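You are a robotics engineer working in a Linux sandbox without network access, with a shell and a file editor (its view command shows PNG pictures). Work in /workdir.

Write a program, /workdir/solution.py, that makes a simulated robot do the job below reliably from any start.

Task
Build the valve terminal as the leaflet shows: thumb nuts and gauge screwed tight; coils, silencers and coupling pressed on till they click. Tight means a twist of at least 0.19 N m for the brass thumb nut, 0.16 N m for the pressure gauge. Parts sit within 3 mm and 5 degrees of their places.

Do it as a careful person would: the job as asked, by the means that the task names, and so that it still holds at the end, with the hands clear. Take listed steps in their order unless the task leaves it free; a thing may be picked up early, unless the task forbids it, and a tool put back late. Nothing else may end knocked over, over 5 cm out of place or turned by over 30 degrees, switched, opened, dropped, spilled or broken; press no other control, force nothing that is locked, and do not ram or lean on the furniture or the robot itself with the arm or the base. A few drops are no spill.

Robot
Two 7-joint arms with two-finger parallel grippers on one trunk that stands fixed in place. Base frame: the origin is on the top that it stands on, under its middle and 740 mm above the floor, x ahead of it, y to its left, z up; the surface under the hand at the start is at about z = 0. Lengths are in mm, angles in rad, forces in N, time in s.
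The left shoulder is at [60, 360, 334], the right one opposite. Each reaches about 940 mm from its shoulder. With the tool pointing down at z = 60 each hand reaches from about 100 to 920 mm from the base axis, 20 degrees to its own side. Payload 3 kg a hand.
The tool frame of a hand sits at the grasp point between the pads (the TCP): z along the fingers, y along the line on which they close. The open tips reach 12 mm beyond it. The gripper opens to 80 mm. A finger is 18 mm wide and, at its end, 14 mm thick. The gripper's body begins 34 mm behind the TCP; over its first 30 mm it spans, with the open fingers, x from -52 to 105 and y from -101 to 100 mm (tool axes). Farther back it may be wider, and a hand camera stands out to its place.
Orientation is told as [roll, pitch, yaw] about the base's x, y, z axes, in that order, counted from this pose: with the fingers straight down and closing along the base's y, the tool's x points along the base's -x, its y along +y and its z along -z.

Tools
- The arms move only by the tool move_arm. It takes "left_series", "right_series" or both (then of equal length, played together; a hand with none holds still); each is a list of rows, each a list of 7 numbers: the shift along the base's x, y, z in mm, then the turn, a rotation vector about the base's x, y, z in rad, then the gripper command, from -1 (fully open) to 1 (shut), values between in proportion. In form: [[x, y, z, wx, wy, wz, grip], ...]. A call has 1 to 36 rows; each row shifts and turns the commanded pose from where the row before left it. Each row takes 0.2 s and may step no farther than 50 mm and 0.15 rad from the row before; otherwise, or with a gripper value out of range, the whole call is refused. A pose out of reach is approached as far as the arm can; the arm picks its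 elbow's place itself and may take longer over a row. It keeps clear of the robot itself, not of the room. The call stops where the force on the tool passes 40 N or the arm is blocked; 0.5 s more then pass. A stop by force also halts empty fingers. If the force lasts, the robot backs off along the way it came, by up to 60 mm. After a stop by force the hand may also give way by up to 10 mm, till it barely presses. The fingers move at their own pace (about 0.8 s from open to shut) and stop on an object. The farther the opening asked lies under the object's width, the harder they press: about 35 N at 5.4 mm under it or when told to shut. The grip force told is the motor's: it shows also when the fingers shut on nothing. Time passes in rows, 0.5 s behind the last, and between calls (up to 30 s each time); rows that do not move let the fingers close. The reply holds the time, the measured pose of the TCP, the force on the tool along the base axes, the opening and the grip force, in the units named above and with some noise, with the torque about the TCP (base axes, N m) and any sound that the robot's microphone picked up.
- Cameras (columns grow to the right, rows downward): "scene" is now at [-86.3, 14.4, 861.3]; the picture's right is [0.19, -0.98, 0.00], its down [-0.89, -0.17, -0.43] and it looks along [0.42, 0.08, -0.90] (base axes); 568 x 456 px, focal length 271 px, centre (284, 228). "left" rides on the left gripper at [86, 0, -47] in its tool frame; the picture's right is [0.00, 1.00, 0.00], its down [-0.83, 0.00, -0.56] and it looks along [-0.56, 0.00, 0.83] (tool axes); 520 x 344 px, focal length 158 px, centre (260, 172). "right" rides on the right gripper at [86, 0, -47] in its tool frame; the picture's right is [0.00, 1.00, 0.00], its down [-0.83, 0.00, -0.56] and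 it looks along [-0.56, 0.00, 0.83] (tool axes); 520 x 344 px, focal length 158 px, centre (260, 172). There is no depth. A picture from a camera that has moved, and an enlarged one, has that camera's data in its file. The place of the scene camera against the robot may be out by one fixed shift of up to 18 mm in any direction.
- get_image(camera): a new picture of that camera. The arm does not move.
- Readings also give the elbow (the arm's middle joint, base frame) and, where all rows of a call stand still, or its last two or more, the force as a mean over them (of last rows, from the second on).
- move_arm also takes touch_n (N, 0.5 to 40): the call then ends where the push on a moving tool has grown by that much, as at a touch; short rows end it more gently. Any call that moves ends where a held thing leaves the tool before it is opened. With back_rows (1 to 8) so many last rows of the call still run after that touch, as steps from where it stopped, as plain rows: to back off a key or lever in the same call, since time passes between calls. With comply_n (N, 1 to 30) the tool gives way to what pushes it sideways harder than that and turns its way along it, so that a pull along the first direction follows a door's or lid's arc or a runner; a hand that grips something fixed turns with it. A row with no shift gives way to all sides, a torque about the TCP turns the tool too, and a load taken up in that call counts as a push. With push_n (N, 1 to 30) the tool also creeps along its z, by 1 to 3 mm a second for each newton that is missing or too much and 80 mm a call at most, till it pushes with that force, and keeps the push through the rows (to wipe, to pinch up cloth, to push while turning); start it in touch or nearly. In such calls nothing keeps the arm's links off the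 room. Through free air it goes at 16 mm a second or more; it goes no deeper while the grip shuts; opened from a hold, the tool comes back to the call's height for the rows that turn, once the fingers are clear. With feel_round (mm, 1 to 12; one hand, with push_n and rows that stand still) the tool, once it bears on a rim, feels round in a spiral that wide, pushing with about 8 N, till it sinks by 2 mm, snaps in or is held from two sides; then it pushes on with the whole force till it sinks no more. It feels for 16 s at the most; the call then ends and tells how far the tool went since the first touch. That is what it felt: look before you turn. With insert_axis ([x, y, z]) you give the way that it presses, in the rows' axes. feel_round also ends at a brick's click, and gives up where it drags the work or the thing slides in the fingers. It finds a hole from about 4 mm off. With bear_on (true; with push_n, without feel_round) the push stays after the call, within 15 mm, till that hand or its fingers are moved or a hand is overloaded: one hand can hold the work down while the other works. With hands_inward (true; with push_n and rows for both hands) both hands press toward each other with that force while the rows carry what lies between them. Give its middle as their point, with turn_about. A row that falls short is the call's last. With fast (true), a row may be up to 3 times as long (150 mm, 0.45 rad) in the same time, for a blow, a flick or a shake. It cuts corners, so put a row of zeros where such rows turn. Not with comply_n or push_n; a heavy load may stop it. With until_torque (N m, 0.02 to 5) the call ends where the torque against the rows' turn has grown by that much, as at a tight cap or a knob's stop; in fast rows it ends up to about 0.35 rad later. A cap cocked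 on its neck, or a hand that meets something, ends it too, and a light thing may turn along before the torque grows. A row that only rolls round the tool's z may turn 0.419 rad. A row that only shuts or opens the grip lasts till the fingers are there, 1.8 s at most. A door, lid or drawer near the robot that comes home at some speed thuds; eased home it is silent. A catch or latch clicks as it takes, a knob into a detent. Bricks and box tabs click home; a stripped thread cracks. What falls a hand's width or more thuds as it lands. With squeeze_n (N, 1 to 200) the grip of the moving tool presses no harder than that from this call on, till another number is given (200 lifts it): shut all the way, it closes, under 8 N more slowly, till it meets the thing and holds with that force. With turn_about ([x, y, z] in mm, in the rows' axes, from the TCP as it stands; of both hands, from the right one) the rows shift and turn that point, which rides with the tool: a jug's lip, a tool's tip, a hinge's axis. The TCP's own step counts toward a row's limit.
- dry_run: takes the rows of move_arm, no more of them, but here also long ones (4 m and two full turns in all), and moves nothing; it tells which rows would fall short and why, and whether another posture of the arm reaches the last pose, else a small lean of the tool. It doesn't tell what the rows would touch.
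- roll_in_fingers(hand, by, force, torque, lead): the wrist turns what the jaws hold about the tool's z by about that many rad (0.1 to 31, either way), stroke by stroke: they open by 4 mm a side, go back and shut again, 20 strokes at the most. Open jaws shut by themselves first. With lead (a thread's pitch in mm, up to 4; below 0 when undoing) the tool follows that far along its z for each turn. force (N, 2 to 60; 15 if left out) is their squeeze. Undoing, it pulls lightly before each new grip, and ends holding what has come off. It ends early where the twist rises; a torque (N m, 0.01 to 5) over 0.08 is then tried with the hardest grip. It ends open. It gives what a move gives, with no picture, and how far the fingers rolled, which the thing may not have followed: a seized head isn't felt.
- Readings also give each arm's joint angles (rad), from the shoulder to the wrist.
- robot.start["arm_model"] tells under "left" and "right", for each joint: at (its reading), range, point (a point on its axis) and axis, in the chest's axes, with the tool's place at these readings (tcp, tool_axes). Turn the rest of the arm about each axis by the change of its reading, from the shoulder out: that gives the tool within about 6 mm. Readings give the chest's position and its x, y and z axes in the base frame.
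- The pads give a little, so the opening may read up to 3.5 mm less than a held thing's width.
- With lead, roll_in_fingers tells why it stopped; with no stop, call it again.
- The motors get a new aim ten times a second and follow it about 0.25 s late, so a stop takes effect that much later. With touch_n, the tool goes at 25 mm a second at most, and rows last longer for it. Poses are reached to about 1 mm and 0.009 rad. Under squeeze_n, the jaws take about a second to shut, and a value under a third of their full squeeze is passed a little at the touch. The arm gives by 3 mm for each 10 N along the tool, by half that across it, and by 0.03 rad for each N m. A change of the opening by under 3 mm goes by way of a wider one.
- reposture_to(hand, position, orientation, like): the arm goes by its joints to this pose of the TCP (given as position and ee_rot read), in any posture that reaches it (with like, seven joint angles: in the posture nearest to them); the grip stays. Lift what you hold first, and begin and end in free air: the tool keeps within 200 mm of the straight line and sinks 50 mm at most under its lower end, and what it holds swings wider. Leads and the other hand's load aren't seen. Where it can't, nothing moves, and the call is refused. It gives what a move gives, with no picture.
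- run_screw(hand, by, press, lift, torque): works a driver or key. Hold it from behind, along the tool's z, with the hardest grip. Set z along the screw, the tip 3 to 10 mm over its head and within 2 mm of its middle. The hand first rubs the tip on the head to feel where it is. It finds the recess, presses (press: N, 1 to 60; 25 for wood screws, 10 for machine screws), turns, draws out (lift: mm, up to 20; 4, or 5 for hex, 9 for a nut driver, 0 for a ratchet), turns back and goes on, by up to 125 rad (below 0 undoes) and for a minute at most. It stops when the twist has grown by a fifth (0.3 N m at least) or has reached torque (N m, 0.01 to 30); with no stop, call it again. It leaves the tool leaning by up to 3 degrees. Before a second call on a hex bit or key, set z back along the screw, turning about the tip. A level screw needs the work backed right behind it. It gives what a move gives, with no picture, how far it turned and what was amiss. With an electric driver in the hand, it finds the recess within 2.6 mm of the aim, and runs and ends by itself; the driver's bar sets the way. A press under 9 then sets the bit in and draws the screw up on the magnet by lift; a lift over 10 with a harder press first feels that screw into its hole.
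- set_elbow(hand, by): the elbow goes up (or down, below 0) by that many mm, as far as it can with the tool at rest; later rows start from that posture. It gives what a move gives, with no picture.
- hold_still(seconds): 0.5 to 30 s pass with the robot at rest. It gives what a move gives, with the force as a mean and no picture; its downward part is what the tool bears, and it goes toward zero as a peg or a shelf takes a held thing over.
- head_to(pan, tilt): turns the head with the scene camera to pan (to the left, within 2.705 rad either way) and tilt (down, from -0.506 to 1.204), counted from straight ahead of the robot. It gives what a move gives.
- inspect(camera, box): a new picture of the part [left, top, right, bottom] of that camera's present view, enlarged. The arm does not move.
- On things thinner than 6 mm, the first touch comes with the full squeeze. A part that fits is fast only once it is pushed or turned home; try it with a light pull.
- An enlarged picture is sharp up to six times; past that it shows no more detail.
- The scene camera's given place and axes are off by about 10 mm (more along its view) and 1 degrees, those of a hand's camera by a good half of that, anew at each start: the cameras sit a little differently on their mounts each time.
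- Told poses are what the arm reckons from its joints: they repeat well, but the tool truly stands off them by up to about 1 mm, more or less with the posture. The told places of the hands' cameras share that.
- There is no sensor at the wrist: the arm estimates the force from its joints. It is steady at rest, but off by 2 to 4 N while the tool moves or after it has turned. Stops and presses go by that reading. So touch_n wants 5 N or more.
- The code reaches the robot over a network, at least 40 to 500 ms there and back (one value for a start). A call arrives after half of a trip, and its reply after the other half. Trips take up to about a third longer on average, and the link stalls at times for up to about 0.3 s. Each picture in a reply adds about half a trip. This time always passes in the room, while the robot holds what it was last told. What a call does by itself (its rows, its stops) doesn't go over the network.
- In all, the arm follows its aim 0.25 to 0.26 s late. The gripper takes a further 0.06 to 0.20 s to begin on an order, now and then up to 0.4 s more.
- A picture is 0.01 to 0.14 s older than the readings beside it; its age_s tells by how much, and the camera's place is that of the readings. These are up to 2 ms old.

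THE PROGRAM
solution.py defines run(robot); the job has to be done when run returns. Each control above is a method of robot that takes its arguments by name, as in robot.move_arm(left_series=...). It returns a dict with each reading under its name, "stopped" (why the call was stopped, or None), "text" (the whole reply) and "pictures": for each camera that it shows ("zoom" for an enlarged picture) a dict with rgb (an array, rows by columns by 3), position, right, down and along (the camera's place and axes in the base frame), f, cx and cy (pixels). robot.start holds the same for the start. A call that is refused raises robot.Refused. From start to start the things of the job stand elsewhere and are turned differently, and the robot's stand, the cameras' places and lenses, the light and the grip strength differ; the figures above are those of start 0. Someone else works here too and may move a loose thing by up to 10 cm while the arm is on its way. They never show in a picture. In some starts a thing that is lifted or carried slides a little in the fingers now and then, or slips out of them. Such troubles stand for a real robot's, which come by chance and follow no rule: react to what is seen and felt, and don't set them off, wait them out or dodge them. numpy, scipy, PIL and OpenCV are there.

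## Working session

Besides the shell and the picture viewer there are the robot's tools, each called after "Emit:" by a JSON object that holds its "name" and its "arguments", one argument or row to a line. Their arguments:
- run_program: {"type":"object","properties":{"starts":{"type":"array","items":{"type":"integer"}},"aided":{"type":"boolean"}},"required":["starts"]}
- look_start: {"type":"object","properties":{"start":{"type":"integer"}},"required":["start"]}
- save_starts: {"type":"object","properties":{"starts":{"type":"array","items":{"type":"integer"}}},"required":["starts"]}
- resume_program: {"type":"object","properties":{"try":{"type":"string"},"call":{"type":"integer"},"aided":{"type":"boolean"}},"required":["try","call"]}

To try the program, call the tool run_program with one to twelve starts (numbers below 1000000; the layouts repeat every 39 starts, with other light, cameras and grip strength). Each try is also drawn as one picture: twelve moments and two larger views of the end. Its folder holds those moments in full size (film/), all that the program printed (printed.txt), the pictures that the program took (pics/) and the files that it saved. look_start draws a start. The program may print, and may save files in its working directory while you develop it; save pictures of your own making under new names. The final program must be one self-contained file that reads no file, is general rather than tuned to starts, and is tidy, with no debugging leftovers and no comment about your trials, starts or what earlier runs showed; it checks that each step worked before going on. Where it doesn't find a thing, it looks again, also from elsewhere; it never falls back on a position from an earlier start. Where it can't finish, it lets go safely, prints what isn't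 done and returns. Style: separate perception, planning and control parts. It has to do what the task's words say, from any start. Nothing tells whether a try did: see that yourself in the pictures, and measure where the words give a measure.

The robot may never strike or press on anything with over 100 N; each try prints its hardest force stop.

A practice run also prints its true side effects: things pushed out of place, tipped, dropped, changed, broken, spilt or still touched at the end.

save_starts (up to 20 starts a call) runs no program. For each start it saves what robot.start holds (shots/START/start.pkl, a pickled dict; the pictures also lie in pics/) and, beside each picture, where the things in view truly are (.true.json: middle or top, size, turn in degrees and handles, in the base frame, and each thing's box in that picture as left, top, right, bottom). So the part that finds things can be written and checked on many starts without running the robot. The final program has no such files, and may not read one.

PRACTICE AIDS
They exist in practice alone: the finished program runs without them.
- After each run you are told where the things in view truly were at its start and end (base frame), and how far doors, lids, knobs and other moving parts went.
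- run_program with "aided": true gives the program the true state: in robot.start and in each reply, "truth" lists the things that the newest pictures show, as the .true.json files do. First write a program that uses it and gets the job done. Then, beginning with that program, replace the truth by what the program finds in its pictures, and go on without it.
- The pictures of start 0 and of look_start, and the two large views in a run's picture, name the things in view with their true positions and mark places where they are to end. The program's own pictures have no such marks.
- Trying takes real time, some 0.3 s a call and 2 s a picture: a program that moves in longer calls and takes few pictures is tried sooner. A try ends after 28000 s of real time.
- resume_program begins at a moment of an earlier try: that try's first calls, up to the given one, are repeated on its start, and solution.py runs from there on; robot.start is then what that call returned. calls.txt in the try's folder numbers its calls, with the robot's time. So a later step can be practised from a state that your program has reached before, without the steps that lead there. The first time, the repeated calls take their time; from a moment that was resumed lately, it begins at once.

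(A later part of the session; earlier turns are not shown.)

```bash
cd /workdir && cat src/d_planning.py
```

```text
# ======================================================================================================================
# Planning
# ======================================================================================================================

SIDES = {"right": -1, "left": 1}
SHOULDERS = {side: np.array([60.0, 360 * sign, 334]) for side, sign in SIDES.items()}
JOINT_LOW = np.array([-2.862, -1.728, -2.862, 0.47, -2.862, -0.576, -3.648])
JOINT_HIGH = np.array([2.862, 1.728, 2.862, 3.0, 2.862, 3.124, 2.077])
UPPER_ARM, FOREARM, WRIST = np.array([82.5, 0, 316]), np.array([-82.5, 0, 384]), np.array([-88.0, 0, 207])
# The robot's columns and its mast: place, height, true radius, and the distance that the robot keeps from each.
PILLARS = (((60, -360), 420, 74, 108), ((60, 360), 420, 74, 108), ((0, 0), 420, 36, 42))
CLEAR_HEIGHT = 102.0  # above everything on the manifold and round it
STAGING_HEIGHT = CLEAR_HEIGHT + 55  # the tool may sink while the arm changes its posture


def tool_pose(position, heading, lean=0.0):
    """The tool pointing down, its camera looking toward the heading; with a lean its body goes that way."""
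    return pose(position, (0, 0, heading)) @ pose(turn=(0, lean + PI, 0))


def heading_of(tool):
    return bearing(tool[:3, 1]) - PI / 2


def about(axis, angles):
    """Rotation matrices about y (axis 1) or z (axis 2)."""
    first, second = (axis + 1) % 3, (axis + 2) % 3
    matrix = np.zeros((*np.shape(angles), 3, 3))
    matrix[..., axis, axis] = 1
    matrix[..., first, first] = matrix[..., second, second] = np.cos(angles)
    matrix[..., second, first] = np.sin(angles)
    matrix[..., first, second] = -matrix[..., second, first]
    return matrix


def rod(start, end, radius):
    """A cylinder between two points, as solids and their pose."""
    way = unit(end - start)
    turn = unit(np.cross((0, 0, 1), way) + 1e-7) * angle_between(way, (0, 0, 1))
    return [cylinder(radius, (0, norm(end - start)))], pose(start, turn)


MAST_SCREENS = [rod(np.zeros(3), np.array([-200.0, 0, 700]), 30),
                ([box((-70, 68), (-32, 32), (0, 200)), cylinder(60, (0, 20))], pose())]


class Kinematics:
    """The links of one arm. The left one is the right one's mirror image."""

    def __init__(self, side):
        self.side, self.shoulder = side, SHOULDERS[side]
        self.mirror = np.diag([1.0, -SIDES[side], 1])

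    def chain(self, joints):
        """The tool's pose, and a point on each joint's axis and that axis."""
        turns = list(itertools.accumulate((about(2 - k % 2, angle) for k, angle in enumerate(joints)), np.matmul))
        elbow = self.shoulder + self.mirror @ turns[2] @ UPPER_ARM
        wrist = elbow + self.mirror @ turns[3] @ FOREARM
        tool = pose(wrist + self.mirror @ turns[5] @ WRIST)
        tool[:3, :3] = self.mirror @ turns[6] @ self.mirror
        axes = np.array([turn[:, 2 - k % 2] for k, turn in enumerate(turns)]) @ self.mirror * self.mirror[1, 1]
        return tool, np.array([self.shoulder] * 3 + [elbow, wrist, wrist, tool[:3, 3]]), axes

    def screens(self, joints):
        """The links as they stand in a camera's way."""
        tool, points, axes = self.chain(joints)
        shoulder, elbow, wrist = points[2:5]
        foot = shoulder * (1, 1, 0)
        return [rod(foot, shoulder, 76), ([box((-160, 25), (-92, 92), (0, 12))], pose(foot)),
                rod(shoulder - 135 * axes[1], shoulder + 135 * axes[1], 66), rod(shoulder, elbow, 90),
                rod(elbow - 115 * axes[3], elbow + 115 * axes[3], 66), rod(elbow, wrist, 95),
                rod(wrist, carried(tool, (0, 0, -207)), 70)]

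    def postures(self, tool):
        """Joint angles that give a pose, and how awkward each posture is; the easiest first."""
        last = np.arange(JOINT_LOW[6], JOINT_HIGH[6], 0.04)
        hand = self.mirror @ tool[:3, :3] @ self.mirror @ about(2, -last)
        wrist = self.mirror @ (tool[:3, 3] - self.shoulder) - hand @ WRIST
        upper, fore = norm(UPPER_ARM), norm(FOREARM)
        bends = np.arctan2(UPPER_ARM[0], UPPER_ARM[2]) - np.arctan2(FOREARM[0], FOREARM[2])
        found = []
        with np.errstate(invalid="ignore"):
            q4 = np.arccos((np.sum(wrist ** 2, 1) - upper ** 2 - fore ** 2) / (2 * upper * fore)) + bends
            in_forearm, in_hand = FOREARM + about(1, -q4) @ UPPER_ARM, np.einsum("nij,ni->nj", hand, wrist)
            spread = np.arccos(in_forearm[:, 2] / np.hypot(in_hand[:, 0], in_hand[:, 2]))
            for wrist_sign in (1, -1):
                q6 = wrapped(wrist_sign * spread - np.arctan2(in_hand[:, 0], in_hand[:, 2]))
                q5 = wrapped(bearing(in_forearm.T) - bearing(np.einsum("nij,nj->in", about(1, q6), in_hand)))
                arm = hand @ about(1, -q6) @ about(2, -q5) @ about(1, -q4)
                for sign in (1, -1):
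                    found.append(np.c_[bearing(sign * arm[:, :, 2].T), sign * np.arccos(arm[:, 2, 2]),
                                       np.arctan2(sign * arm[:, 2, 1], -sign * arm[:, 2, 0]), q4, q5, q6, last,
                                       arm[:, 2] @ UPPER_ARM, wrist[:, 2]])
            joints, elbow_up, wrist_up = np.split(np.vstack(found), (7, 8), axis=1)
            room = np.minimum(joints - JOINT_LOW, JOINT_HIGH - joints)
            costs = (2 * np.maximum(0.5 - room, 0).sum(1) + np.abs(joints) @ (0.05, 0, 0.2, 0, 0.5, 0, 0.1)
                     + np.maximum(150 - elbow_up[:, 0], 0) / 60)
            usable = np.flatnonzero((room.min(1) > 0.08) & (elbow_up[:, 0] > -40) & (wrist_up[:, 0] > -200))
        order = usable[np.argsort(costs[usable])]
        return joints[order], costs[order]

    def strain(self, tools):
        """How awkward the easiest posture is, at the worst of some poses."""
        return max(min(self.postures(tool)[1], default=np.inf) for tool in tools)

    def glide(self, joints, tools):
        """The posture after following poses with the least motion of the joints. None if the arm falls short."""
        joints, low, high = np.array(joints, float), JOINT_LOW + 0.02, JOINT_HIGH - 0.02
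        for goal in tools:
            for _ in range(6):
                tool, points, axes = self.chain(joints)
                shift, turn = difference(tool, goal)
                miss = np.r_[shift / 300, turn]
                if norm(miss) < 0.005:
                    break
                slopes, free = np.vstack([np.cross(axes, tool[:3, 3] - points).T / 300, axes.T]), np.ones(7, bool)
                for _ in range(2):
                    step = (slopes * free).T @ np.linalg.solve(slopes * free @ slopes.T + 1e-3 * np.eye(6), miss)
                    free &= ((joints > low) | (step > 0)) & ((joints < high) | (step < 0))
                joints = np.clip(joints + step / max(1, np.abs(step).max() / 0.15), low, high)
            else:
                return None
        return joints

    def polar(self, tool):
        """Radius and bearing of the tool about the arm's column."""
        offset = tool[:2, 3] - self.shoulder[:2]
        return norm(offset), bearing(offset)

    def place(self, radius, azimuth, z):
        return self.shoulder * (1, 1, 0) + radius * level(azimuth) + (0, 0, z)


class Room:
    """What the hand has to keep clear of: the table, the robot's pillars and the given things."""

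    HAND_POINTS = np.vstack([surface(solid, 25) for solid in HAND_BODY])

    def __init__(self, things):
        self.points = np.vstack([thing.points() for thing in things] + [np.zeros((0, 3))])

    def near(self, point, radius, above=-1.0):
        room = Room([])
        room.points = self.points[(norm(self.points[:, :2] - point[:2], axis=1) < radius) & (self.points[:, 2] > above)]
        return room

    def gap(self, solids, frame):
        """The distance of solids from the things, counted up to 30 mm."""
        points = carried(inv(frame), self.points)
        low = np.min([solid.middle - solid.half for solid in solids], 0) - 30
        high = np.max([solid.middle + solid.half for solid in solids], 0) + 30
        return gaps(solids, points[((points > low) & (points < high)).all(1)]).min(initial=30.0)

    def clearance(self, tool, opening, load=None):
        """The distance of the hand, and of the load that it holds, from the things.

        It is below zero also where they are in the table or too near the robot.
        """
        body = carried(tool, self.HAND_POINTS)
        rest = carried(tool, finger_corners(opening))
        if min(body[:, 2].min() - 2, rest[:, 2].min()) < 0.7:
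            return -1.0
        clearance = self.gap(HAND_BODY + fingers(opening), tool)
        if load:
            rest = np.vstack([rest, carried(tool, load.points()[::7])])
            clearance = min(clearance, self.gap(load.kind.solids, tool @ load.pose))
        for place, height, radius, berth in PILLARS:
            for points, least in ((body, berth), (rest, radius)):
                if ((norm(points[:, :2] - place, axis=1) < least) & (points[:, 2] < height)).any():
                    return -1.0
        return clearance

    def is_free(self, tools, opening, load, margin=8.0):
        return all(self.near(tool[:3, 3], 330, 60).clearance(tool, opening, load) > margin for tool in tools)


def finger_corners(opening):
    return np.vstack([solid.middle + CORNERS * solid.half for solid in fingers(opening)])


def lifted(tool, load=None, height=CLEAR_HEIGHT):
    """The pose straight above at which the hand and its load hang no lower than a height."""
    points = [Room.HAND_POINTS, finger_corners(80)] + ([load.points()] if load else [])
    return raised(tool, max(height - carried(tool, np.vstack(points))[:, 2].min(), 0))


def through(start, tools, step=45.0):
    """Closely spaced poses on the straight ways from the start through some poses."""
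    return [each for a, b in zip([start, *tools], tools) for each in between(a, b, step)]


def route(arm, start, goal, turn, bulge=0.0, rise=0.0, turning=(0, 1)):
    """Poses that swing round the arm's column from start to goal while the tool turns about the vertical.

    The way bulges outward and rises by so much in its middle; the tool turns during the given share of it.
    """
    (first, begin), (last, end) = arm.polar(start), arm.polar(goal)
    leaning = difference(start, moved(goal, turn=(0, 0, -turn)))[1]
    length = np.hypot((end - begin) * max(first, last), last - first) + abs(goal[2, 3] - start[2, 3])
    count = int(max((length + 3 * abs(bulge) + 3 * rise) / 45,
                    (abs(turn) + norm(leaning)) / 0.14 / (turning[1] - turning[0]))) + 1
    tools = []
    for share in np.arange(1, count + 1) / count:
        hump, turned = min(3 * share, 1, 3 - 3 * share), ramp(share, *turning)
        tool = spin(turn * turned) @ pose(turn=leaning * turned) @ start
        tool[:3, 3] = arm.place(first + (last - first) * share + bulge * hump, begin + (end - begin) * share,
                                start[2, 3] + (goal[2, 3] - start[2, 3]) * share + rise * hump)
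        tools.append(tool)
    return tools


def routes(arm, joints, start, goal, then, room, opening, load):
    """Free ways to the goal that the arm can follow from its posture, and on through the poses that come then."""
    shortest = wrapped(heading_of(goal) - heading_of(start))
    ending = through(goal, then)
    for turn in (shortest, shortest - np.copysign(2 * PI, shortest)):
        for rise, bulge in itertools.product((0, 130), (0, -70, 70, -150, 150)):
            if arm.glide(joints, route(arm, start, goal, turn, bulge, rise) + ending) is None:
                if rise:
                    break
                continue
            for turning in ((0, 1), (0.4, 1), (0, 0.6), (0.3, 0.7)):
                tools = route(arm, start, goal, turn, bulge, rise, turning)
                if room.is_free(tools[:-1], opening, load) and arm.glide(joints, tools + ending) is not None:
                    yield tools
                    break


def staging_pose(arm, tool, load):
    """A pose like the given one, but far enough from the table and the leaflet for the arm to change its posture."""
    staging = lifted(tool, load, STAGING_HEIGHT)
    radius, azimuth = arm.polar(staging)
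    if radius > 360:
        inward = min(-SIDES[arm.side] * azimuth, 0.95)
        staging[:3, 3] = arm.place(360, -SIDES[arm.side] * inward, staging[2, 3])
    return moved(staging, turn=(0, 0, arm.polar(staging)[1] - azimuth))


def stagings(arm, goal, then, load):
    """Poses in free air, each with a posture from which the arm gets to the goal and through what comes then."""
    staging = staging_pose(arm, goal, load)
    way_back = route(arm, goal, staging, wrapped(heading_of(staging) - heading_of(goal)))
    tried = []
    for joints in arm.postures(goal)[0]:
        if all(np.abs(joints - other).max() > 0.35 for other in tried):
            tried.append(joints)
            staged = arm.glide(joints, way_back)
            if staged is not None and arm.glide(joints, through(goal, then)) is not None:
                yield staging, staged


# A way to hold a thing: the tool's pose, the width between the pads, the thing in the tool's frame, and its cost.
Grasp = namedtuple("Grasp", "tool width load cost")
# A pose of the tool at which it takes or leaves a thing, the opening of the fingers there, and the cost of both.
Visit = namedtuple("Visit", "cost tool opening")


def as_held(thing, tool):
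    """The thing in the tool's frame. A round thing's own turn tells nothing, so its y is laid along the tool's."""
    frame = inv(tool) @ thing.pose
    if thing.kind.period == 0:
        frame = frame @ spin(bearing(frame[1, :2]) - PI / 2)
    return Thing(thing.kind, frame, thing.match)


def squared(load):
    """The load as the closing pads leave it: midway between them, and square to them."""
    across = max((sign * load.pose[:3, axis] for axis in (0, 1) for sign in (-1, 1)), key=lambda way: way[1])
    frame = moved(load.pose, turn=np.cross(across, (0, 1, 0)), about=(0, 0, 0))
    return Thing(load.kind, moved(frame, (0, -frame[1, 3], 0)), load.match)


def skew(load):
    """The angle by which the tool leans against the axis of its load."""
    return angle_between(load.pose[:3, 2], (0, 0, -1))


def grasps(thing, leans):
    """Ways to take a thing with the pads closing level, and with the tool leaning by the given angles."""
    part, upright = thing.kind, thing.tilt() < 0.3
    if part.period:
        ways = [(bearing(thing.pose[:3, axis]), width) for axis, width in part.widths.items()
                if abs(thing.pose[2, axis]) < 0.5]
    else:
        bearings = np.arange(12) * PI / 12 if abs(thing.pose[2, 2]) > 0.99 else [bearing(thing.pose[:3, 2]) + PI / 2]
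        ways = [(way, part.widths[1]) for way in bearings]
    core = carried(thing.pose, (0, 0, np.mean(part.zone)))
    floor = max(thing.points()[:, 2].min(), 0)
    top = carried(thing.pose, [(0, 0, z) for z in part.zone])[:, 2].max() + (8 if part.period and not upright else 0)
    for (way, width), side, lean in itertools.product(ways, (-1, 1), leans):
        tool = tool_pose(core, way + side * PI / 2, lean)
        if upright and lean == 0:
            tools = [moved(tool, carried(thing.pose, (0, 0, hold)) - core) @ pose((along, 0, 0))
                     for along, hold in part.holds]
        else:
            tool = moved(tool, -3 * tool[:3, 2])
            tip = carried(tool, finger_corners(width))[:, 2].min()
            lift = max(floor + 1.2 - tip, 4 - carried(tool, Room.HAND_POINTS)[:, 2].min(), 0)
            tools = [raised(tool, lift)] if tip + lift < top - 2.5 else []
        for rank, tool in enumerate(tools):
            if gaps(HAND_BODY, carried(inv(tool), thing.points())).min() > 3:
                yield Grasp(tool, width, as_held(thing, tool), 1.2 * rank)


def visit(room, tool, width, plays):
    """How the hand best stands at a pose, with one of the given plays between each pad and the thing."""
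    best = Visit(np.inf, tool, width)
    for play in plays:
        clearance = room.clearance(tool, width + 2 * play)
        cost = max(10 - clearance, 0) ** 2 / 8 + (plays[0] - play) / 3
        if clearance > 1.0 and cost < best.cost:
            best = Visit(cost, tool, width + 2 * play)
        if clearance > 10:
            break
    return best


def seatings(room, seat, grasp):
    """The ways in which the hand can stand with its load on the seat, or on the beginning of its thread."""
    part, slant = grasp.load.kind, skew(grasp.load)
    if slant > (1.1 if part.clicks or part.thread else 0.3):
        return []
    room = room.near(seat[:3, 3], 300, above=MANIFOLD_TOP + 1 if slant < 0.3 else -1.0)
    return [visit(room, raised(seat, part.thread) @ spin(angle) @ inv(grasp.load.pose), grasp.width, (4, 2.5))
            for angle in np.arange(0, 2 * PI - 0.01, part.period or PI / 8)]


def restings(grasp, rest):
    """Poses of the tool, over the origin, in which it sets its load down in a way of resting, or all but does."""
    load, hand = grasp.load, np.vstack([Room.HAND_POINTS, finger_corners(grasp.width)])
    for twist in (0, PI)[:1 if load.kind.period > PI else 2]:
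        exact = rest @ spin(twist) @ inv(load.pose)
        lean = np.arctan2(exact[2, 0], -exact[2, 2])
        if abs(exact[2, 1]) > 0.1:
            continue
        for short in (0, 0.07, 0.14, 0.21):
            tool = exact @ pose(turn=(0, np.sign(lean) * short, 0))
            tool = raised(tool, 0.3 - carried(tool, load.points())[:, 2].min())
            lift = max(1 - carried(tool, hand)[:, 2].min(), 3 - carried(tool, Room.HAND_POINTS)[:, 2].min(), 0)
            if lift < 3:
                yield moved(tool, (*-carried(tool, load.middle)[:2], lift))
                break


def lookouts(arm, point, heading, room):
    """Poses from which the hand's camera looks at a point on the table, the handiest first."""
    options = []
    for way, (back, height) in itertools.product(np.arange(12) * PI / 6, ((20, 150), (110, 170), (200, 220))):
        tool = tool_pose((*(point - back * level(way))[:2], height), way)
        cost = arm.strain([tool]) + 0.5 * abs(wrapped(way - heading)) + back / 70
        eye = carried(tool, (86, 0, -47))
        sight = eye + np.linspace(0, 0.8, 12)[:, None] * (point - eye)
        if cost < np.inf and all(norm(sight[:, :2] - pillar[0], axis=1).min() > pillar[2] + 15 for pillar in PILLARS):
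            options.append((cost, tool))
    for cost, tool in sorted(options, key=lambda option: option[0]):
        if room.is_free([tool], 80, None, margin=20):
            yield cost, tool


def blind_spot(unseen, manifold):
    """The middle of the largest patch among the unseen spots on which a part could stand. None if there is none."""
    for place, _, radius, _ in PILLARS:
        unseen = unseen[norm(unseen[:, :2] - place, axis=1) > radius + 15]
    if not len(unseen):
        return None
    company = KDTree(unseen).query_ball_point(unseen, 100, return_length=True)
    best = np.argmax(company * np.exp(-norm(unseen - manifold[:3, 3], axis=1) / 300))
    return unseen[best] if company[best] > 2 else None


def calibration_poses(arm, manifold):
    """Poses that differ in place, height and heading, and in which the hand's camera sees the manifold."""
    radius, azimuth = arm.polar(manifold)
    middle = arm.place(np.clip(radius, 350, 640), azimuth, 0)
    return [tool_pose(middle + carried(spin(azimuth), offset), azimuth + turn)
            for offset, turn in (((0, 70, 210), -0.3), ((20, 50, 130), -0.9), ((-10, 0, 125), 0),
                                 ((20, -50, 130), 0.9), ((0, -70, 210), 0.3))]


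def parking_pose(side):
    """Out at the side and back, where the arm is least in the way of the other arm and of the scene camera."""
    azimuth = 2.3 * SIDES[side]
    return tool_pose(Kinematics(side).place(460, azimuth, 320), azimuth)


# A way to take up a thing: with which arm, in which grasp, and how the hand stands for it.
Plan = namedtuple("Plan", "cost side thing grasp pick")


class Planner:
    """Chooses how things are taken and left. It shuns the poses at which something has gone wrong before."""

    LEANS = (0.3, -0.3, 0.6, -0.52, 0.78, 0.88, 0.98)
    DETOUR = 9.0  # the cost of setting a thing down and taking it anew

    def __init__(self, bench):
        self.bench, self.setbacks = bench, []
        self.arms = {side: Kinematics(side) for side in bench.frames}

    def room(self, without=None):
        return Room([thing for thing in self.bench.things() if thing is not without])

    def easiest(self, side, visits):
        """The visit that suits an arm best, with the arm's strain in its cost."""
        best = Visit(np.inf, None, None)
        for each in sorted(visits, key=lambda each: each.cost):
            if each.cost >= best.cost:
                break
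            offsets = [difference(tool, each.tool) for other, tool in self.setbacks if other == side]
            repeats = sum(norm(shift) < 20 and norm(turn) < 0.45 for shift, turn in offsets)
            cost = each.cost + self.arms[side].strain([each.tool]) + 2 * repeats ** 2
            if cost < best.cost:
                best = each._replace(cost=cost)
        return best

    def seating(self, side, step, grasp):
        return self.easiest(side, seatings(self.room(), self.bench.seat(step, side), grasp))

    def clearings(self, side):
        """Free places on the table that suit both this arm and the one nearest to the manifold, the best first."""
        spots = self.bench.spots[self.bench.seen]
        others = np.vstack([self.room().points[::3], self.bench.spots[~self.bench.seen]])
        costs = np.maximum(110 - KDTree(others[:, :2]).query(spots[:, :2])[0], 0) / 12
        for each in (side, next(iter(self.arms))):
            costs += np.maximum(np.abs(norm(spots[:, :2] - SHOULDERS[each][:2], axis=1) - 480) - 100, 0) / 50
        costs += np.maximum(170 - spots[:, 0], 0) / 10
        chosen = []
        for spot in spots[np.argsort(costs)[:150]]:
            if all(norm(spot - other) > 60 for other in chosen):
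                chosen.append(spot)
        return chosen[:4]

    def resting(self, side, grasp):
        """How the hand best sets its load down in a free place, as nearly upright as it can."""
        room, visits = self.room(), []
        for spot in self.clearings(side):
            near = room.near(spot, 300)
            for rest in grasp.load.kind.rests:
                for tool, angle in itertools.product(restings(grasp, rest), np.arange(8) * PI / 4):
                    each = visit(near, pose(spot, (0, 0, angle)) @ tool, grasp.width, (8,))
                    visits.append(each._replace(cost=each.cost + 6 * angle_between(rest[:3, 2], (0, 0, 1))))
        return self.easiest(side, visits)

    def picks(self, things, leans, busy):
        """The ways to take up one of the things, the cheapest first. Changing from the busy arm costs something."""
        plans = []
        for thing in things:
            room = self.room(without=thing).near(thing.middle, 320)
            for grasp in grasps(thing, leans):
                pick = visit(room, grasp.tool, grasp.width, (9, 5, 2.5))
                cost = 3 * (1 - thing.match) + grasp.cost
                plans += [Plan(cost + self.easiest(side, [pick]).cost + 1.5 * (side != busy), side, thing, grasp, pick)
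                          for side in self.arms]
        return sorted(plans, key=lambda plan: plan.cost)

    def plan(self, step, things, busy):
        """The best way to take up one of the things: to seat it, else to set it down better. None if there is none."""
        best, endings = Plan(np.inf, *[None] * 4), {}
        for leans in ((0,), self.LEANS):
            for plan in self.picks(things, leans, busy):
                if plan.cost >= best.cost:
                    break
                key = (plan.side, plan.thing.kind, *np.round(plan.grasp.load.pose.ravel(), 1))
                if key not in endings:
                    cost = self.seating(plan.side, step, plan.grasp).cost if plan.thing.kind is step.part else np.inf
                    endings[key] = cost if cost < np.inf else self.DETOUR + self.resting(plan.side, plan.grasp).cost
                cost = plan.cost + endings[key] + 3 * skew(plan.grasp.load)
                if cost < best.cost:
                    best = plan._replace(cost=cost)
            if best.cost < self.DETOUR:
                break
        return best if best.thing else None
```

```bash
cd /workdir && cat src/e_control.py src/f_job.py
```

```text
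# ======================================================================================================================
# Control
# ======================================================================================================================

class Mishap(Exception):
    """Something did not go as it was meant to."""


class Camera:
    """One of the robot's cameras. Its correction leads from the pose that it tells to its true one."""

    def __init__(self, robot, name):
        picture = robot.start["pictures"][name]
        self.robot, self.name, self.correction = robot, name, np.eye(4)
        self.focal, self.centre = picture["f"], np.array([picture["cx"], picture["cy"]])
        self.size = np.array(np.shape(picture["rgb"])[1::-1])

    def views(self, told, points, zoom, screens):
        """Pictures, enlarged about so many times or more, that together show the points."""
        local = carried(inv(told @ self.correction), points)
        pixels = np.clip(self.centre + self.focal * local[:, :2] / np.maximum(local[:, 2:], 1), 0, self.size)
        low, span = pixels.min(0), np.ptp(pixels, axis=0)
        counts = np.maximum(np.ceil(span * zoom / self.size), 1).astype(int)
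        half = self.size * np.clip(np.max((span / counts + 4) / self.size), 1 / 6, 1) / 2
        views = []
        for index in np.ndindex(*counts):
            middle = np.clip(low + (np.array(index) + 0.5) * span / counts, half, self.size - half)
            reply = self.robot.inspect(camera=self.name, box=[round(x) for x in (*(middle - half), *(middle + half))])
            views.append(View(reply["pictures"]["zoom"], self.correction, screens))
        return views


class Arm:
    """One arm with its gripper and its camera."""

    NOTCH = np.array([1, 1, 1, 0.0087, 0.0087, 0.0087])  # the finest shifts and turns that the arm makes

    def __init__(self, robot, side):
        self.robot, self.side, self.links, self.camera = robot, side, Kinematics(side), Camera(robot, side)
        self.read(robot.start)
        self.mount = inv(self.tool) @ camera_pose(robot.start["pictures"][side])
        self.aim, self.asked, self.grasp = self.tool, 80.0, None

    @property
    def load(self):
        return self.grasp.load if self.grasp else None

    def read(self, reply):
        turn = Rotation.from_euler("xyz", reply[self.side + "_ee_rot"]).as_rotvec()
        self.tool = pose(reply[self.side + "_position"], turn) @ tool_pose((0, 0, 0), 0)
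        self.joints, self.opening = np.array(reply[self.side + "_joint angles"]), reply[self.side + "_opening"]
        return reply

    def look(self, points, zoom=1.0):
        screens = [(fingers(self.opening) + HAND_BODY[:1], self.tool)]
        return self.camera.views(self.tool @ self.mount, points, zoom, screens)

    def rows(self, tools):
        return [[*map(float, np.concatenate(difference(a, b))), float(1 - self.asked / 40)]
                for a, b in zip([self.aim, *tools], tools)]

    def play(self, tools, **options):
        """One call of move_arm. Its rows count from the commanded pose, which lies within a notch of the tool."""
        reply = self.read(self.robot.move_arm(**{self.side + "_series": self.rows(tools)}, **options))
        slack = np.clip(np.concatenate(difference(self.tool, tools[-1])), -self.NOTCH, self.NOTCH)
        self.aim = self.tool if reply["stopped"] else moved(self.tool, slack[:3], slack[3:])
        return reply

    def follow(self, tools, **options):
        """Goes through closely spaced poses."""
        while tools:
            tools = between(self.aim, tools[0], 49, 0.149) + tools[1:]
            chunk, tools = tools[:36], tools[36:]
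            reply = self.play(chunk, **options)
            shift, turn = difference(self.tool, chunk[-1])
            if reply["stopped"] or norm(shift) > 8 or norm(turn) > 0.06:
                raise Mishap(f"the {self.side} arm stopped short: {reply['stopped'] or 'out of reach'}")

    def move(self, goal):
        self.follow(between(self.aim, goal, 30))

    def settle(self, goal, point=(0, 0, 0), **options):
        """Goes to a pose, then notch by notch till a point in the tool's frame is as near to its place as can be."""
        self.follow(between(self.aim, goal, 4 if options else 25), **options)
        for _ in range(3):
            notches = np.r_[carried(goal, point) - carried(self.tool, point), difference(self.tool, goal)[1]] / self.NOTCH
            steps = np.where(np.abs(notches) > 0.64, np.round(notches) + 0.15 * np.sign(notches), 0) * self.NOTCH
            if not steps.any():
                break
            self.follow([moved(self.tool, steps[:3], steps[3:])], **options)

    def lower(self, goal):
        """Goes to a pose slowly, stopping at a touch."""
        self.settle(goal, touch_n=8)

    def rise(self, height=CLEAR_HEIGHT):
        goal = lifted(self.aim, self.load, height)
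        if goal[2, 3] > self.tool[2, 3] + 3:
            self.move(goal)

    def grip(self, opening):
        self.asked = min(opening, 80.0)
        self.play([self.aim])

    def holds(self):
        return self.grasp is not None and -3.5 < self.opening - self.grasp.width < 2.5

    def take(self, grasp):
        self.grip(0)
        self.grasp = grasp
        if not self.holds():
            raise Mishap(f"the fingers closed to {self.opening} mm instead of {grasp.width} mm")

    def release(self, opening):
        self.grasp = None
        self.grip(opening)

    def press(self, force, seconds, **options):
        """Presses straight down with a force, creeping on till it meets something. Tells whether it clicked."""
        text = self.play([self.aim] * min(int(seconds / 0.2) + 1, 36), push_n=force, insert_axis=[0, 0, -1], **options)["text"]
        return any(line.startswith("heard") and ("snap" in line or "click" in line) for line in text.splitlines())

    def roll_range(self):
        """How far the last joint can turn the downward tool about the vertical, either way."""
        way = self.links.chain(self.joints)[2][6, 2]
        return sorted(np.sign(way) * (np.array([JOINT_LOW[6] + 0.2, JOINT_HIGH[6] - 0.2]) - self.joints[6]))

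    def roll(self, angle, sink=0.0, pace=0.4, **options):
        """Turns the downward tool about its axis. Gives how far it turned, and whether it was stopped."""
        count, before = int(abs(angle) / pace) + 1, heading_of(self.tool)
        reply = self.play([self.aim @ pose((0, 0, sink * k / count), (0, 0, -angle * k / count))
                           for k in range(1, count + 1)], **options)
        return angle / 2 + wrapped(heading_of(self.tool) - before - angle / 2), bool(reply["stopped"])

    def reaches(self, tools):
        samples = [tools[k] for k in np.unique(np.linspace(0, len(tools) - 1, 36).round().astype(int))]
        try:
            return "every row is in reach" in self.robot.dry_run(**{self.side + "_series": self.rows(samples)})["text"]
        except self.robot.Refused:
            return False

    def swing(self, goal, room, then=()):
        """Goes to a pose by a free way, if there is one from the present posture."""
        ways = routes(self.links, self.joints, self.tool, goal, then, room, max(self.opening, self.asked), self.load)
        for tools in itertools.islice(ways, 4):
            if self.reaches(tools + through(goal, then)):
                self.follow(tools)
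                return True
        return False

    def reposture(self, tool, joints):
        angles = Rotation.from_matrix((tool @ tool_pose((0, 0, 0), 0))[:3, :3]).as_euler("xyz")
        try:
            reply = self.robot.reposture_to(hand=self.side, position=tool[:3, 3].tolist(), orientation=angles.tolist(),
                                            like=joints.tolist())
        except self.robot.Refused:
            return False
        self.read(reply)
        self.aim = self.tool
        if reply["stopped"]:
            raise Mishap(f"the {self.side} arm stopped short: {reply['stopped']}")
        return True

    def travel(self, goal, room, then=()):
        """Goes to a pose in free air, in a posture from which the arm gets on through the poses that come then."""
        self.rise()
        if self.swing(goal, room, then):
            return
        for staging, joints in itertools.islice(stagings(self.links, goal, then, self.load), 4):
            if norm(self.tool[:3, 3] - staging[:3, 3]) > 10:
                self.swing(staging_pose(self.links, self.tool, self.load), room)
                self.rise(STAGING_HEIGHT)
            if self.reposture(staging, joints) and self.swing(goal, room, then):
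                return
        raise Mishap(f"the {self.side} arm finds no way to {goal[:3, 3].round()}")


# ======================================================================================================================
# The job
# ======================================================================================================================

def around(point, reach, height=0.0):
    """The corners of a box on the table round a point."""
    return np.array([*point[:2], height / 2]) + CORNERS * (reach, reach, height / 2)


class Job:
    """Works through the leaflet's steps with one arm at a time, while the other waits at the side."""

    ATTEMPTS = 12

    def __init__(self, robot):
        self.robot, self.scene = robot, Camera(robot, "scene")
        self.arms = {side: Arm(robot, side) for side in SIDES}
        self.arm = self.bench = self.planner = None
        self.aim = self.last_seen = None

    # Getting to know the bench ----------------------------------------------------------------------------------------

    def overview(self, pan, points):
        self.robot.head_to(pan=pan, tilt=1.2)
        told = camera_pose(self.robot.get_image(camera="scene")["pictures"]["scene"])
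        screens = MAST_SCREENS + [each for arm in self.arms.values() for each in arm.links.screens(arm.joints)]
        return self.scene.views(told, points, 4.2, screens)

    def sight_manifold(self):
        """Finds the manifold with the scene camera. Gives it, the head's pan and the views."""
        region = np.array([350, 0, 0]) + CORNERS * (270, 700, 0)
        for pan, yaws in ((0, 3), (0.5, 105), (-0.5, 105)):
            views = self.overview(pan, region)
            manifold = find_manifold(views, region.min(0), region.max(0), 0.03 * np.arange(-yaws, yaws + 1))
            if manifold and manifold.match > 0.5:
                return manifold, pan, views
        raise Mishap("the manifold was not found")

    def calibrate_hand(self, arm, manifold):
        """Finds how a hand's camera sits on its mount. Gives the manifold's pose as that arm measures it, or None."""
        room = Room([Thing(SURROUNDINGS, manifold), usual_leaflet(manifold)])
        top = carried(manifold, MANIFOLD.solids[0].middle + CORNERS * (80, 125, 14))
        views, sightings = [], []
        for tool in calibration_poses(arm.links, manifold):
            if arm.swing(tool, room):
                view, = arm.look(top)
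                yaws = bearing(manifold[:3, 0]) + 0.03 * np.arange(-1, 2)
                sighting = find_manifold([view], top.min(0) - 30, top.max(0) + 30, yaws)
                if sighting and norm(sighting.pose[:3, 3] - manifold[:3, 3]) < 45:
                    views.append(view)
                    sightings.append(sighting.pose)
        arm.travel(parking_pose(arm.side), room)
        if len(views) < 3:
            return None
        arm.camera.correction, measured, agreeing = calibrate(views, sightings, manifold, 30)
        return measured if agreeing > 1.5 else None

    def prepare(self):
        """Parks the arms, calibrates the cameras on the manifold, and takes stock of the bench."""
        for arm in self.arms.values():
            arm.rise(308)
            arm.travel(parking_pose(arm.side), Room([]))
        sighting, self.pan, views = self.sight_manifold()
        frames = {}
        for arm in sorted(self.arms.values(), key=lambda arm: arm.links.polar(sighting.pose)[0]):
            frame = self.calibrate_hand(arm, next(iter(frames.values()), sighting.pose))
            if frame is not None:
                frames[arm.side] = frame
        if not frames:
            raise Mishap("neither hand's camera made out the manifold")
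        self.bench = Bench(frames)
        self.planner = Planner(self.bench)
        self.scene.correction = calibrate(views, [sighting.pose] * len(views), self.bench.frame, 0.01)[0]
        views = self.overview(self.pan, self.bench.spots)
        behind = around(carried(self.bench.frame, (280, 0, 0)), 280)
        leaflet = find_leaflet(Ground(views, behind.min(0), behind.max(0)), self.bench.frame)
        self.bench.fixed.append(leaflet or usual_leaflet(self.bench.frame))
        self.bench.take_stock(views, self.bench.spots)

    def use(self, side):
        """Makes one arm, or none, the working one, after parking the one that has worked so far."""
        if self.arm and self.arm.side != side:
            self.arm.travel(parking_pose(self.arm.side), self.planner.room())
        self.arm = self.arms.get(side)

    def look_over(self, point, heading=0.0):
        """Takes stock round a point with a hand's camera."""
        room, busy = self.planner.room(), self.arm and self.arm.side
        options = [(cost + (side != busy), side, tool) for side, links in self.planner.arms.items()
                   for cost, tool in itertools.islice(lookouts(links, point * (1, 1, 0), heading, room), 2)]
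        self.bench.seen |= norm(self.bench.spots[:, :2] - point[:2], axis=1) < 40
        for _, side, tool in sorted(options, key=lambda option: option[0]):
            self.use(side)
            self.arm.asked = 80.0
            try:
                self.arm.travel(tool, room)
            except Mishap as mishap:
                print(f"looking about: {mishap}")
                continue
            self.bench.take_stock(self.arm.look(around(point, 200, 50), 1.9), around(point, 240))
            return

    def search(self):
        """Looks about ever more widely, pausing after each look."""
        yield
        if self.last_seen is not None:
            for heading in (PI / 2, -PI / 2):
                self.look_over(self.last_seen, heading)
                yield
            self.use(None)
            self.bench.seen[:] = False
            self.bench.take_stock(self.overview(self.pan, self.bench.spots), self.bench.spots)
            yield
        for heading in (0.0, PI):
            while (spot := blind_spot(self.bench.spots[~self.bench.seen], self.bench.frame)) is not None:
                self.look_over(spot, heading)
                yield
            self.bench.seen[:] = heading > 0

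    # Taking a part ----------------------------------------------------------------------------------------------------

    def choose(self, step, things):
        """A plan for one of the things that the step can use, else for one that is in the way of these."""
        busy = self.arm and self.arm.side
        wanted = [thing for thing in things if thing.kind is step.part]
        in_the_way = [thing for thing in things if thing.kind in PARTS and thing not in wanted and any(
            gaps(each.kind.solids, carried(inv(each.pose), thing.points())).min() < 35 for each in wanted)]
        return self.planner.plan(step, wanted, busy) or self.planner.plan(step, in_the_way, busy)

    def go_above(self, plan):
        self.use(plan.side)
        self.aim, self.last_seen, self.arm.asked = plan.pick.tool, plan.thing.middle, min(plan.pick.opening, 80.0)
        self.arm.travel(lifted(plan.pick.tool, plan.grasp.load), self.planner.room(), then=[plan.pick.tool])

    def approach(self, step):
        """Brings a hand over a part for the step. Gives a plan made from a close look at it, and that look."""
        for _ in self.search():
            for _ in range(4):
                plan = self.choose(step, self.bench.loose)
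                if not plan:
                    break
                self.go_above(plan)
                views = self.arm.look(np.vstack([around(plan.thing.middle, 65, 30), plan.thing.points()]))
                found = self.bench.take_stock(views, around(plan.thing.middle, 170), close=True)
                plan = self.choose(step, [thing for thing in found if norm(thing.middle - plan.thing.middle) < 35])
                if plan and plan.side == self.arm.side:
                    if norm(difference(self.arm.tool, plan.pick.tool)[1]) > 0.15:
                        self.go_above(plan)
                    return plan, views
        raise LookupError(f"no {step.part.name} was found that the hands can take")

    def fetch(self, step):
        """Takes up a part for the step, after a last look from just above it."""
        plan, views = self.approach(step)
        arm, thing = self.arm, plan.thing
        hover = lifted(plan.pick.tool, height=thing.points()[:, 2].max() + 8)
        arm.follow(through(arm.aim, [raised(hover, arm.aim[2, 3] - hover[2, 3]), hover], 30))
        close = arm.look(carried(thing.pose, thing.kind.middle + CORNERS * (thing.kind.size / 2 + 10)))
        latest = fit_pose(close, thing, ON_LEVEL, self.bench.built())
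        if latest.match < 0.4 or norm(latest.middle - thing.middle) > 3:
            raise Mishap(f"the {thing.kind.name} is not where it was seen")
        change = fit_pose(views + close, latest, ON_LEVEL, self.bench.built(), reach=1.5).pose @ inv(thing.pose)
        if not thing.kind.period and thing.tilt() < 0.3:
            change = pose(carried(change, thing.middle) - thing.middle)
        arm.move(change @ hover)
        arm.lower(change @ plan.pick.tool)
        arm.take(plan.grasp._replace(load=squared(as_held(Thing(thing.kind, change @ thing.pose), arm.tool))))
        self.bench.loose.remove(thing)
        arm.follow(through(arm.aim, [raised(arm.aim, 4), raised(arm.aim, 15), lifted(arm.aim, arm.load)], 30))

    # Putting it on ----------------------------------------------------------------------------------------------------

    def check_load(self):
        """Looks how the part sits in the fingers."""
        arm, kind = self.arm, self.arm.load.kind
        if not arm.holds():
            raise Mishap(f"the {kind.name} has left the fingers")
        corners = carried(arm.load.pose, kind.middle + CORNERS * (kind.size / 2 + 8))
        load = fit_load(arm.look(carried(arm.tool, corners)), arm.tool, arm.load)
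        if load.match > 0.3:
            arm.grasp = arm.grasp._replace(load=load)

    def carry(self, choose_place, above):
        """Carries the part to just above a place, looking at it on the way and choosing anew if it has slid."""
        arm = self.arm
        for _ in range(3):
            place, load = choose_place(), arm.load
            if place.tool is None:
                return None
            self.aim = place.tool
            arm.travel(lifted(raised(place.tool, above), load), self.planner.room(), then=[place.tool])
            arm.move(raised(place.tool, above + 12))
            self.check_load()
            shift, turn = difference(load.pose, arm.load.pose)
            if norm(shift) < 2 and norm(turn) < 0.05:
                place = place._replace(tool=place.tool @ load.pose @ inv(arm.load.pose))
                arm.settle(raised(place.tool, above), arm.load.pose[:3, 3])
                return place
        raise Mishap(f"the {arm.load.kind.name} keeps sliding in the fingers")

    def set_down(self):
        """Sets the part down in a free place, from which it is easier to take."""
        arm = self.arm
        place = self.carry(lambda: self.planner.resting(arm.side, arm.grasp), 5)
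        if not place:
            raise Mishap(f"there is no place to set the {arm.load.kind.name} down")
        arm.press(6, 1.2)
        thing = Thing(arm.load.kind, arm.tool @ arm.load.pose)
        arm.release(place.opening)
        self.bench.loose.append(thing)
        self.last_seen = thing.middle
        arm.rise()

    def insert(self, step):
        """Pushes the part from just above its seat onto it, or onto the beginning of its thread."""
        arm, part = self.arm, step.part

        def short():
            return (arm.tool @ arm.load.pose)[2, 3] - step.seat[2, 3] - part.thread

        engaged = (part.entry - part.thread) / 2
        clicked = arm.press(8, short() / 12 + 0.8, comply_n=3)
        if not clicked and short() > engaged:
            clicked = arm.press(10, 1, feel_round=3)
        for force in (16, 24, 30) if part.clicks else ():
            if not clicked and short() < engaged:
                clicked = arm.press(force, 1.5, comply_n=3)
        if not clicked and (part.clicks or short() > engaged):
            raise Mishap(f"the {part.name} stays {short():.1f} mm short of its seat")

    def seen_on_seat(self, step, views, height=0.0, leeway=0.4):
        """The part as the views show it on its seat, or some height over it. None if it is not there."""
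        seat = raised(self.bench.seat(step, self.arm.side), height)
        others = [thing for thing in self.bench.built() if norm(thing.pose[:3, 3] - raised(seat, -height)[:3, 3]) > 3]
        thing = fit_pose(views, Thing(step.part, seat), (0.4, 0.4, leeway, 0.005, 0.005, 0.02), others, reach=3.0)
        return thing if thing.match > 0.45 and norm(thing.pose[:2, 3] - seat[:2, 3]) < 2.5 else None

    def look_at_seat(self, step):
        seat = self.bench.seat(step, self.arm.side)
        return self.arm.look(carried(seat, step.part.middle + CORNERS * (step.part.size / 2 + 14)))

    def put_on(self, step):
        """Gets a part and puts it on. Tells whether it did, or only set a part down to take it better."""
        if not (self.arm and self.arm.grasp):
            self.fetch(step)
        arm, part = self.arm, step.part
        place = arm.load.kind is part and self.carry(lambda: self.planner.seating(arm.side, step, arm.grasp),
                                                     part.entry - part.thread + 5)
        if not place:
            self.set_down()
            return False
        self.insert(step)
        arm.release(place.opening)
        self.last_seen = arm.tool[:3, 3]
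        arm.rise()
        if not self.seen_on_seat(step, self.look_at_seat(step), part.thread):
            raise Mishap(f"the {part.name} is not seen on its seat")
        self.bench.seated.append(Thing(part, self.bench.seat(step, arm.side)))
        return True

    def recover(self, mishap):
        """Backs away after a mishap, letting go if the fingers no longer hold their part."""
        print(f"trying again: {mishap}")
        arm = self.arm
        if not arm:
            return
        if self.aim is not None:
            self.planner.setbacks.append((arm.side, self.aim))
        if arm.grasp and not arm.holds():
            self.last_seen = arm.tool[:3, 3]
            arm.release(max(arm.grasp.width, arm.opening) + 6)
        arm.play(between(arm.aim, lifted(arm.aim, arm.load), 15))

    def persist(self, action, *arguments):
        """Repeats an action until it tells that it has worked."""
        for _ in range(self.ATTEMPTS):
            try:
                if action(*arguments):
                    return
            except (Mishap, self.robot.Refused) as mishap:
                self.recover(mishap)
        raise LookupError("too many attempts have failed")

    def build(self):
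        for step in STEPS[len(self.bench.seated):]:
            self.last_seen = None
            self.persist(self.put_on, step)
            if step.part.thread:
                raise LookupError("thread")


def run(robot):
    job = Job(robot)
    try:
        job.prepare()
        job.build()
    except (Mishap, LookupError) as trouble:
        print(trouble)
```

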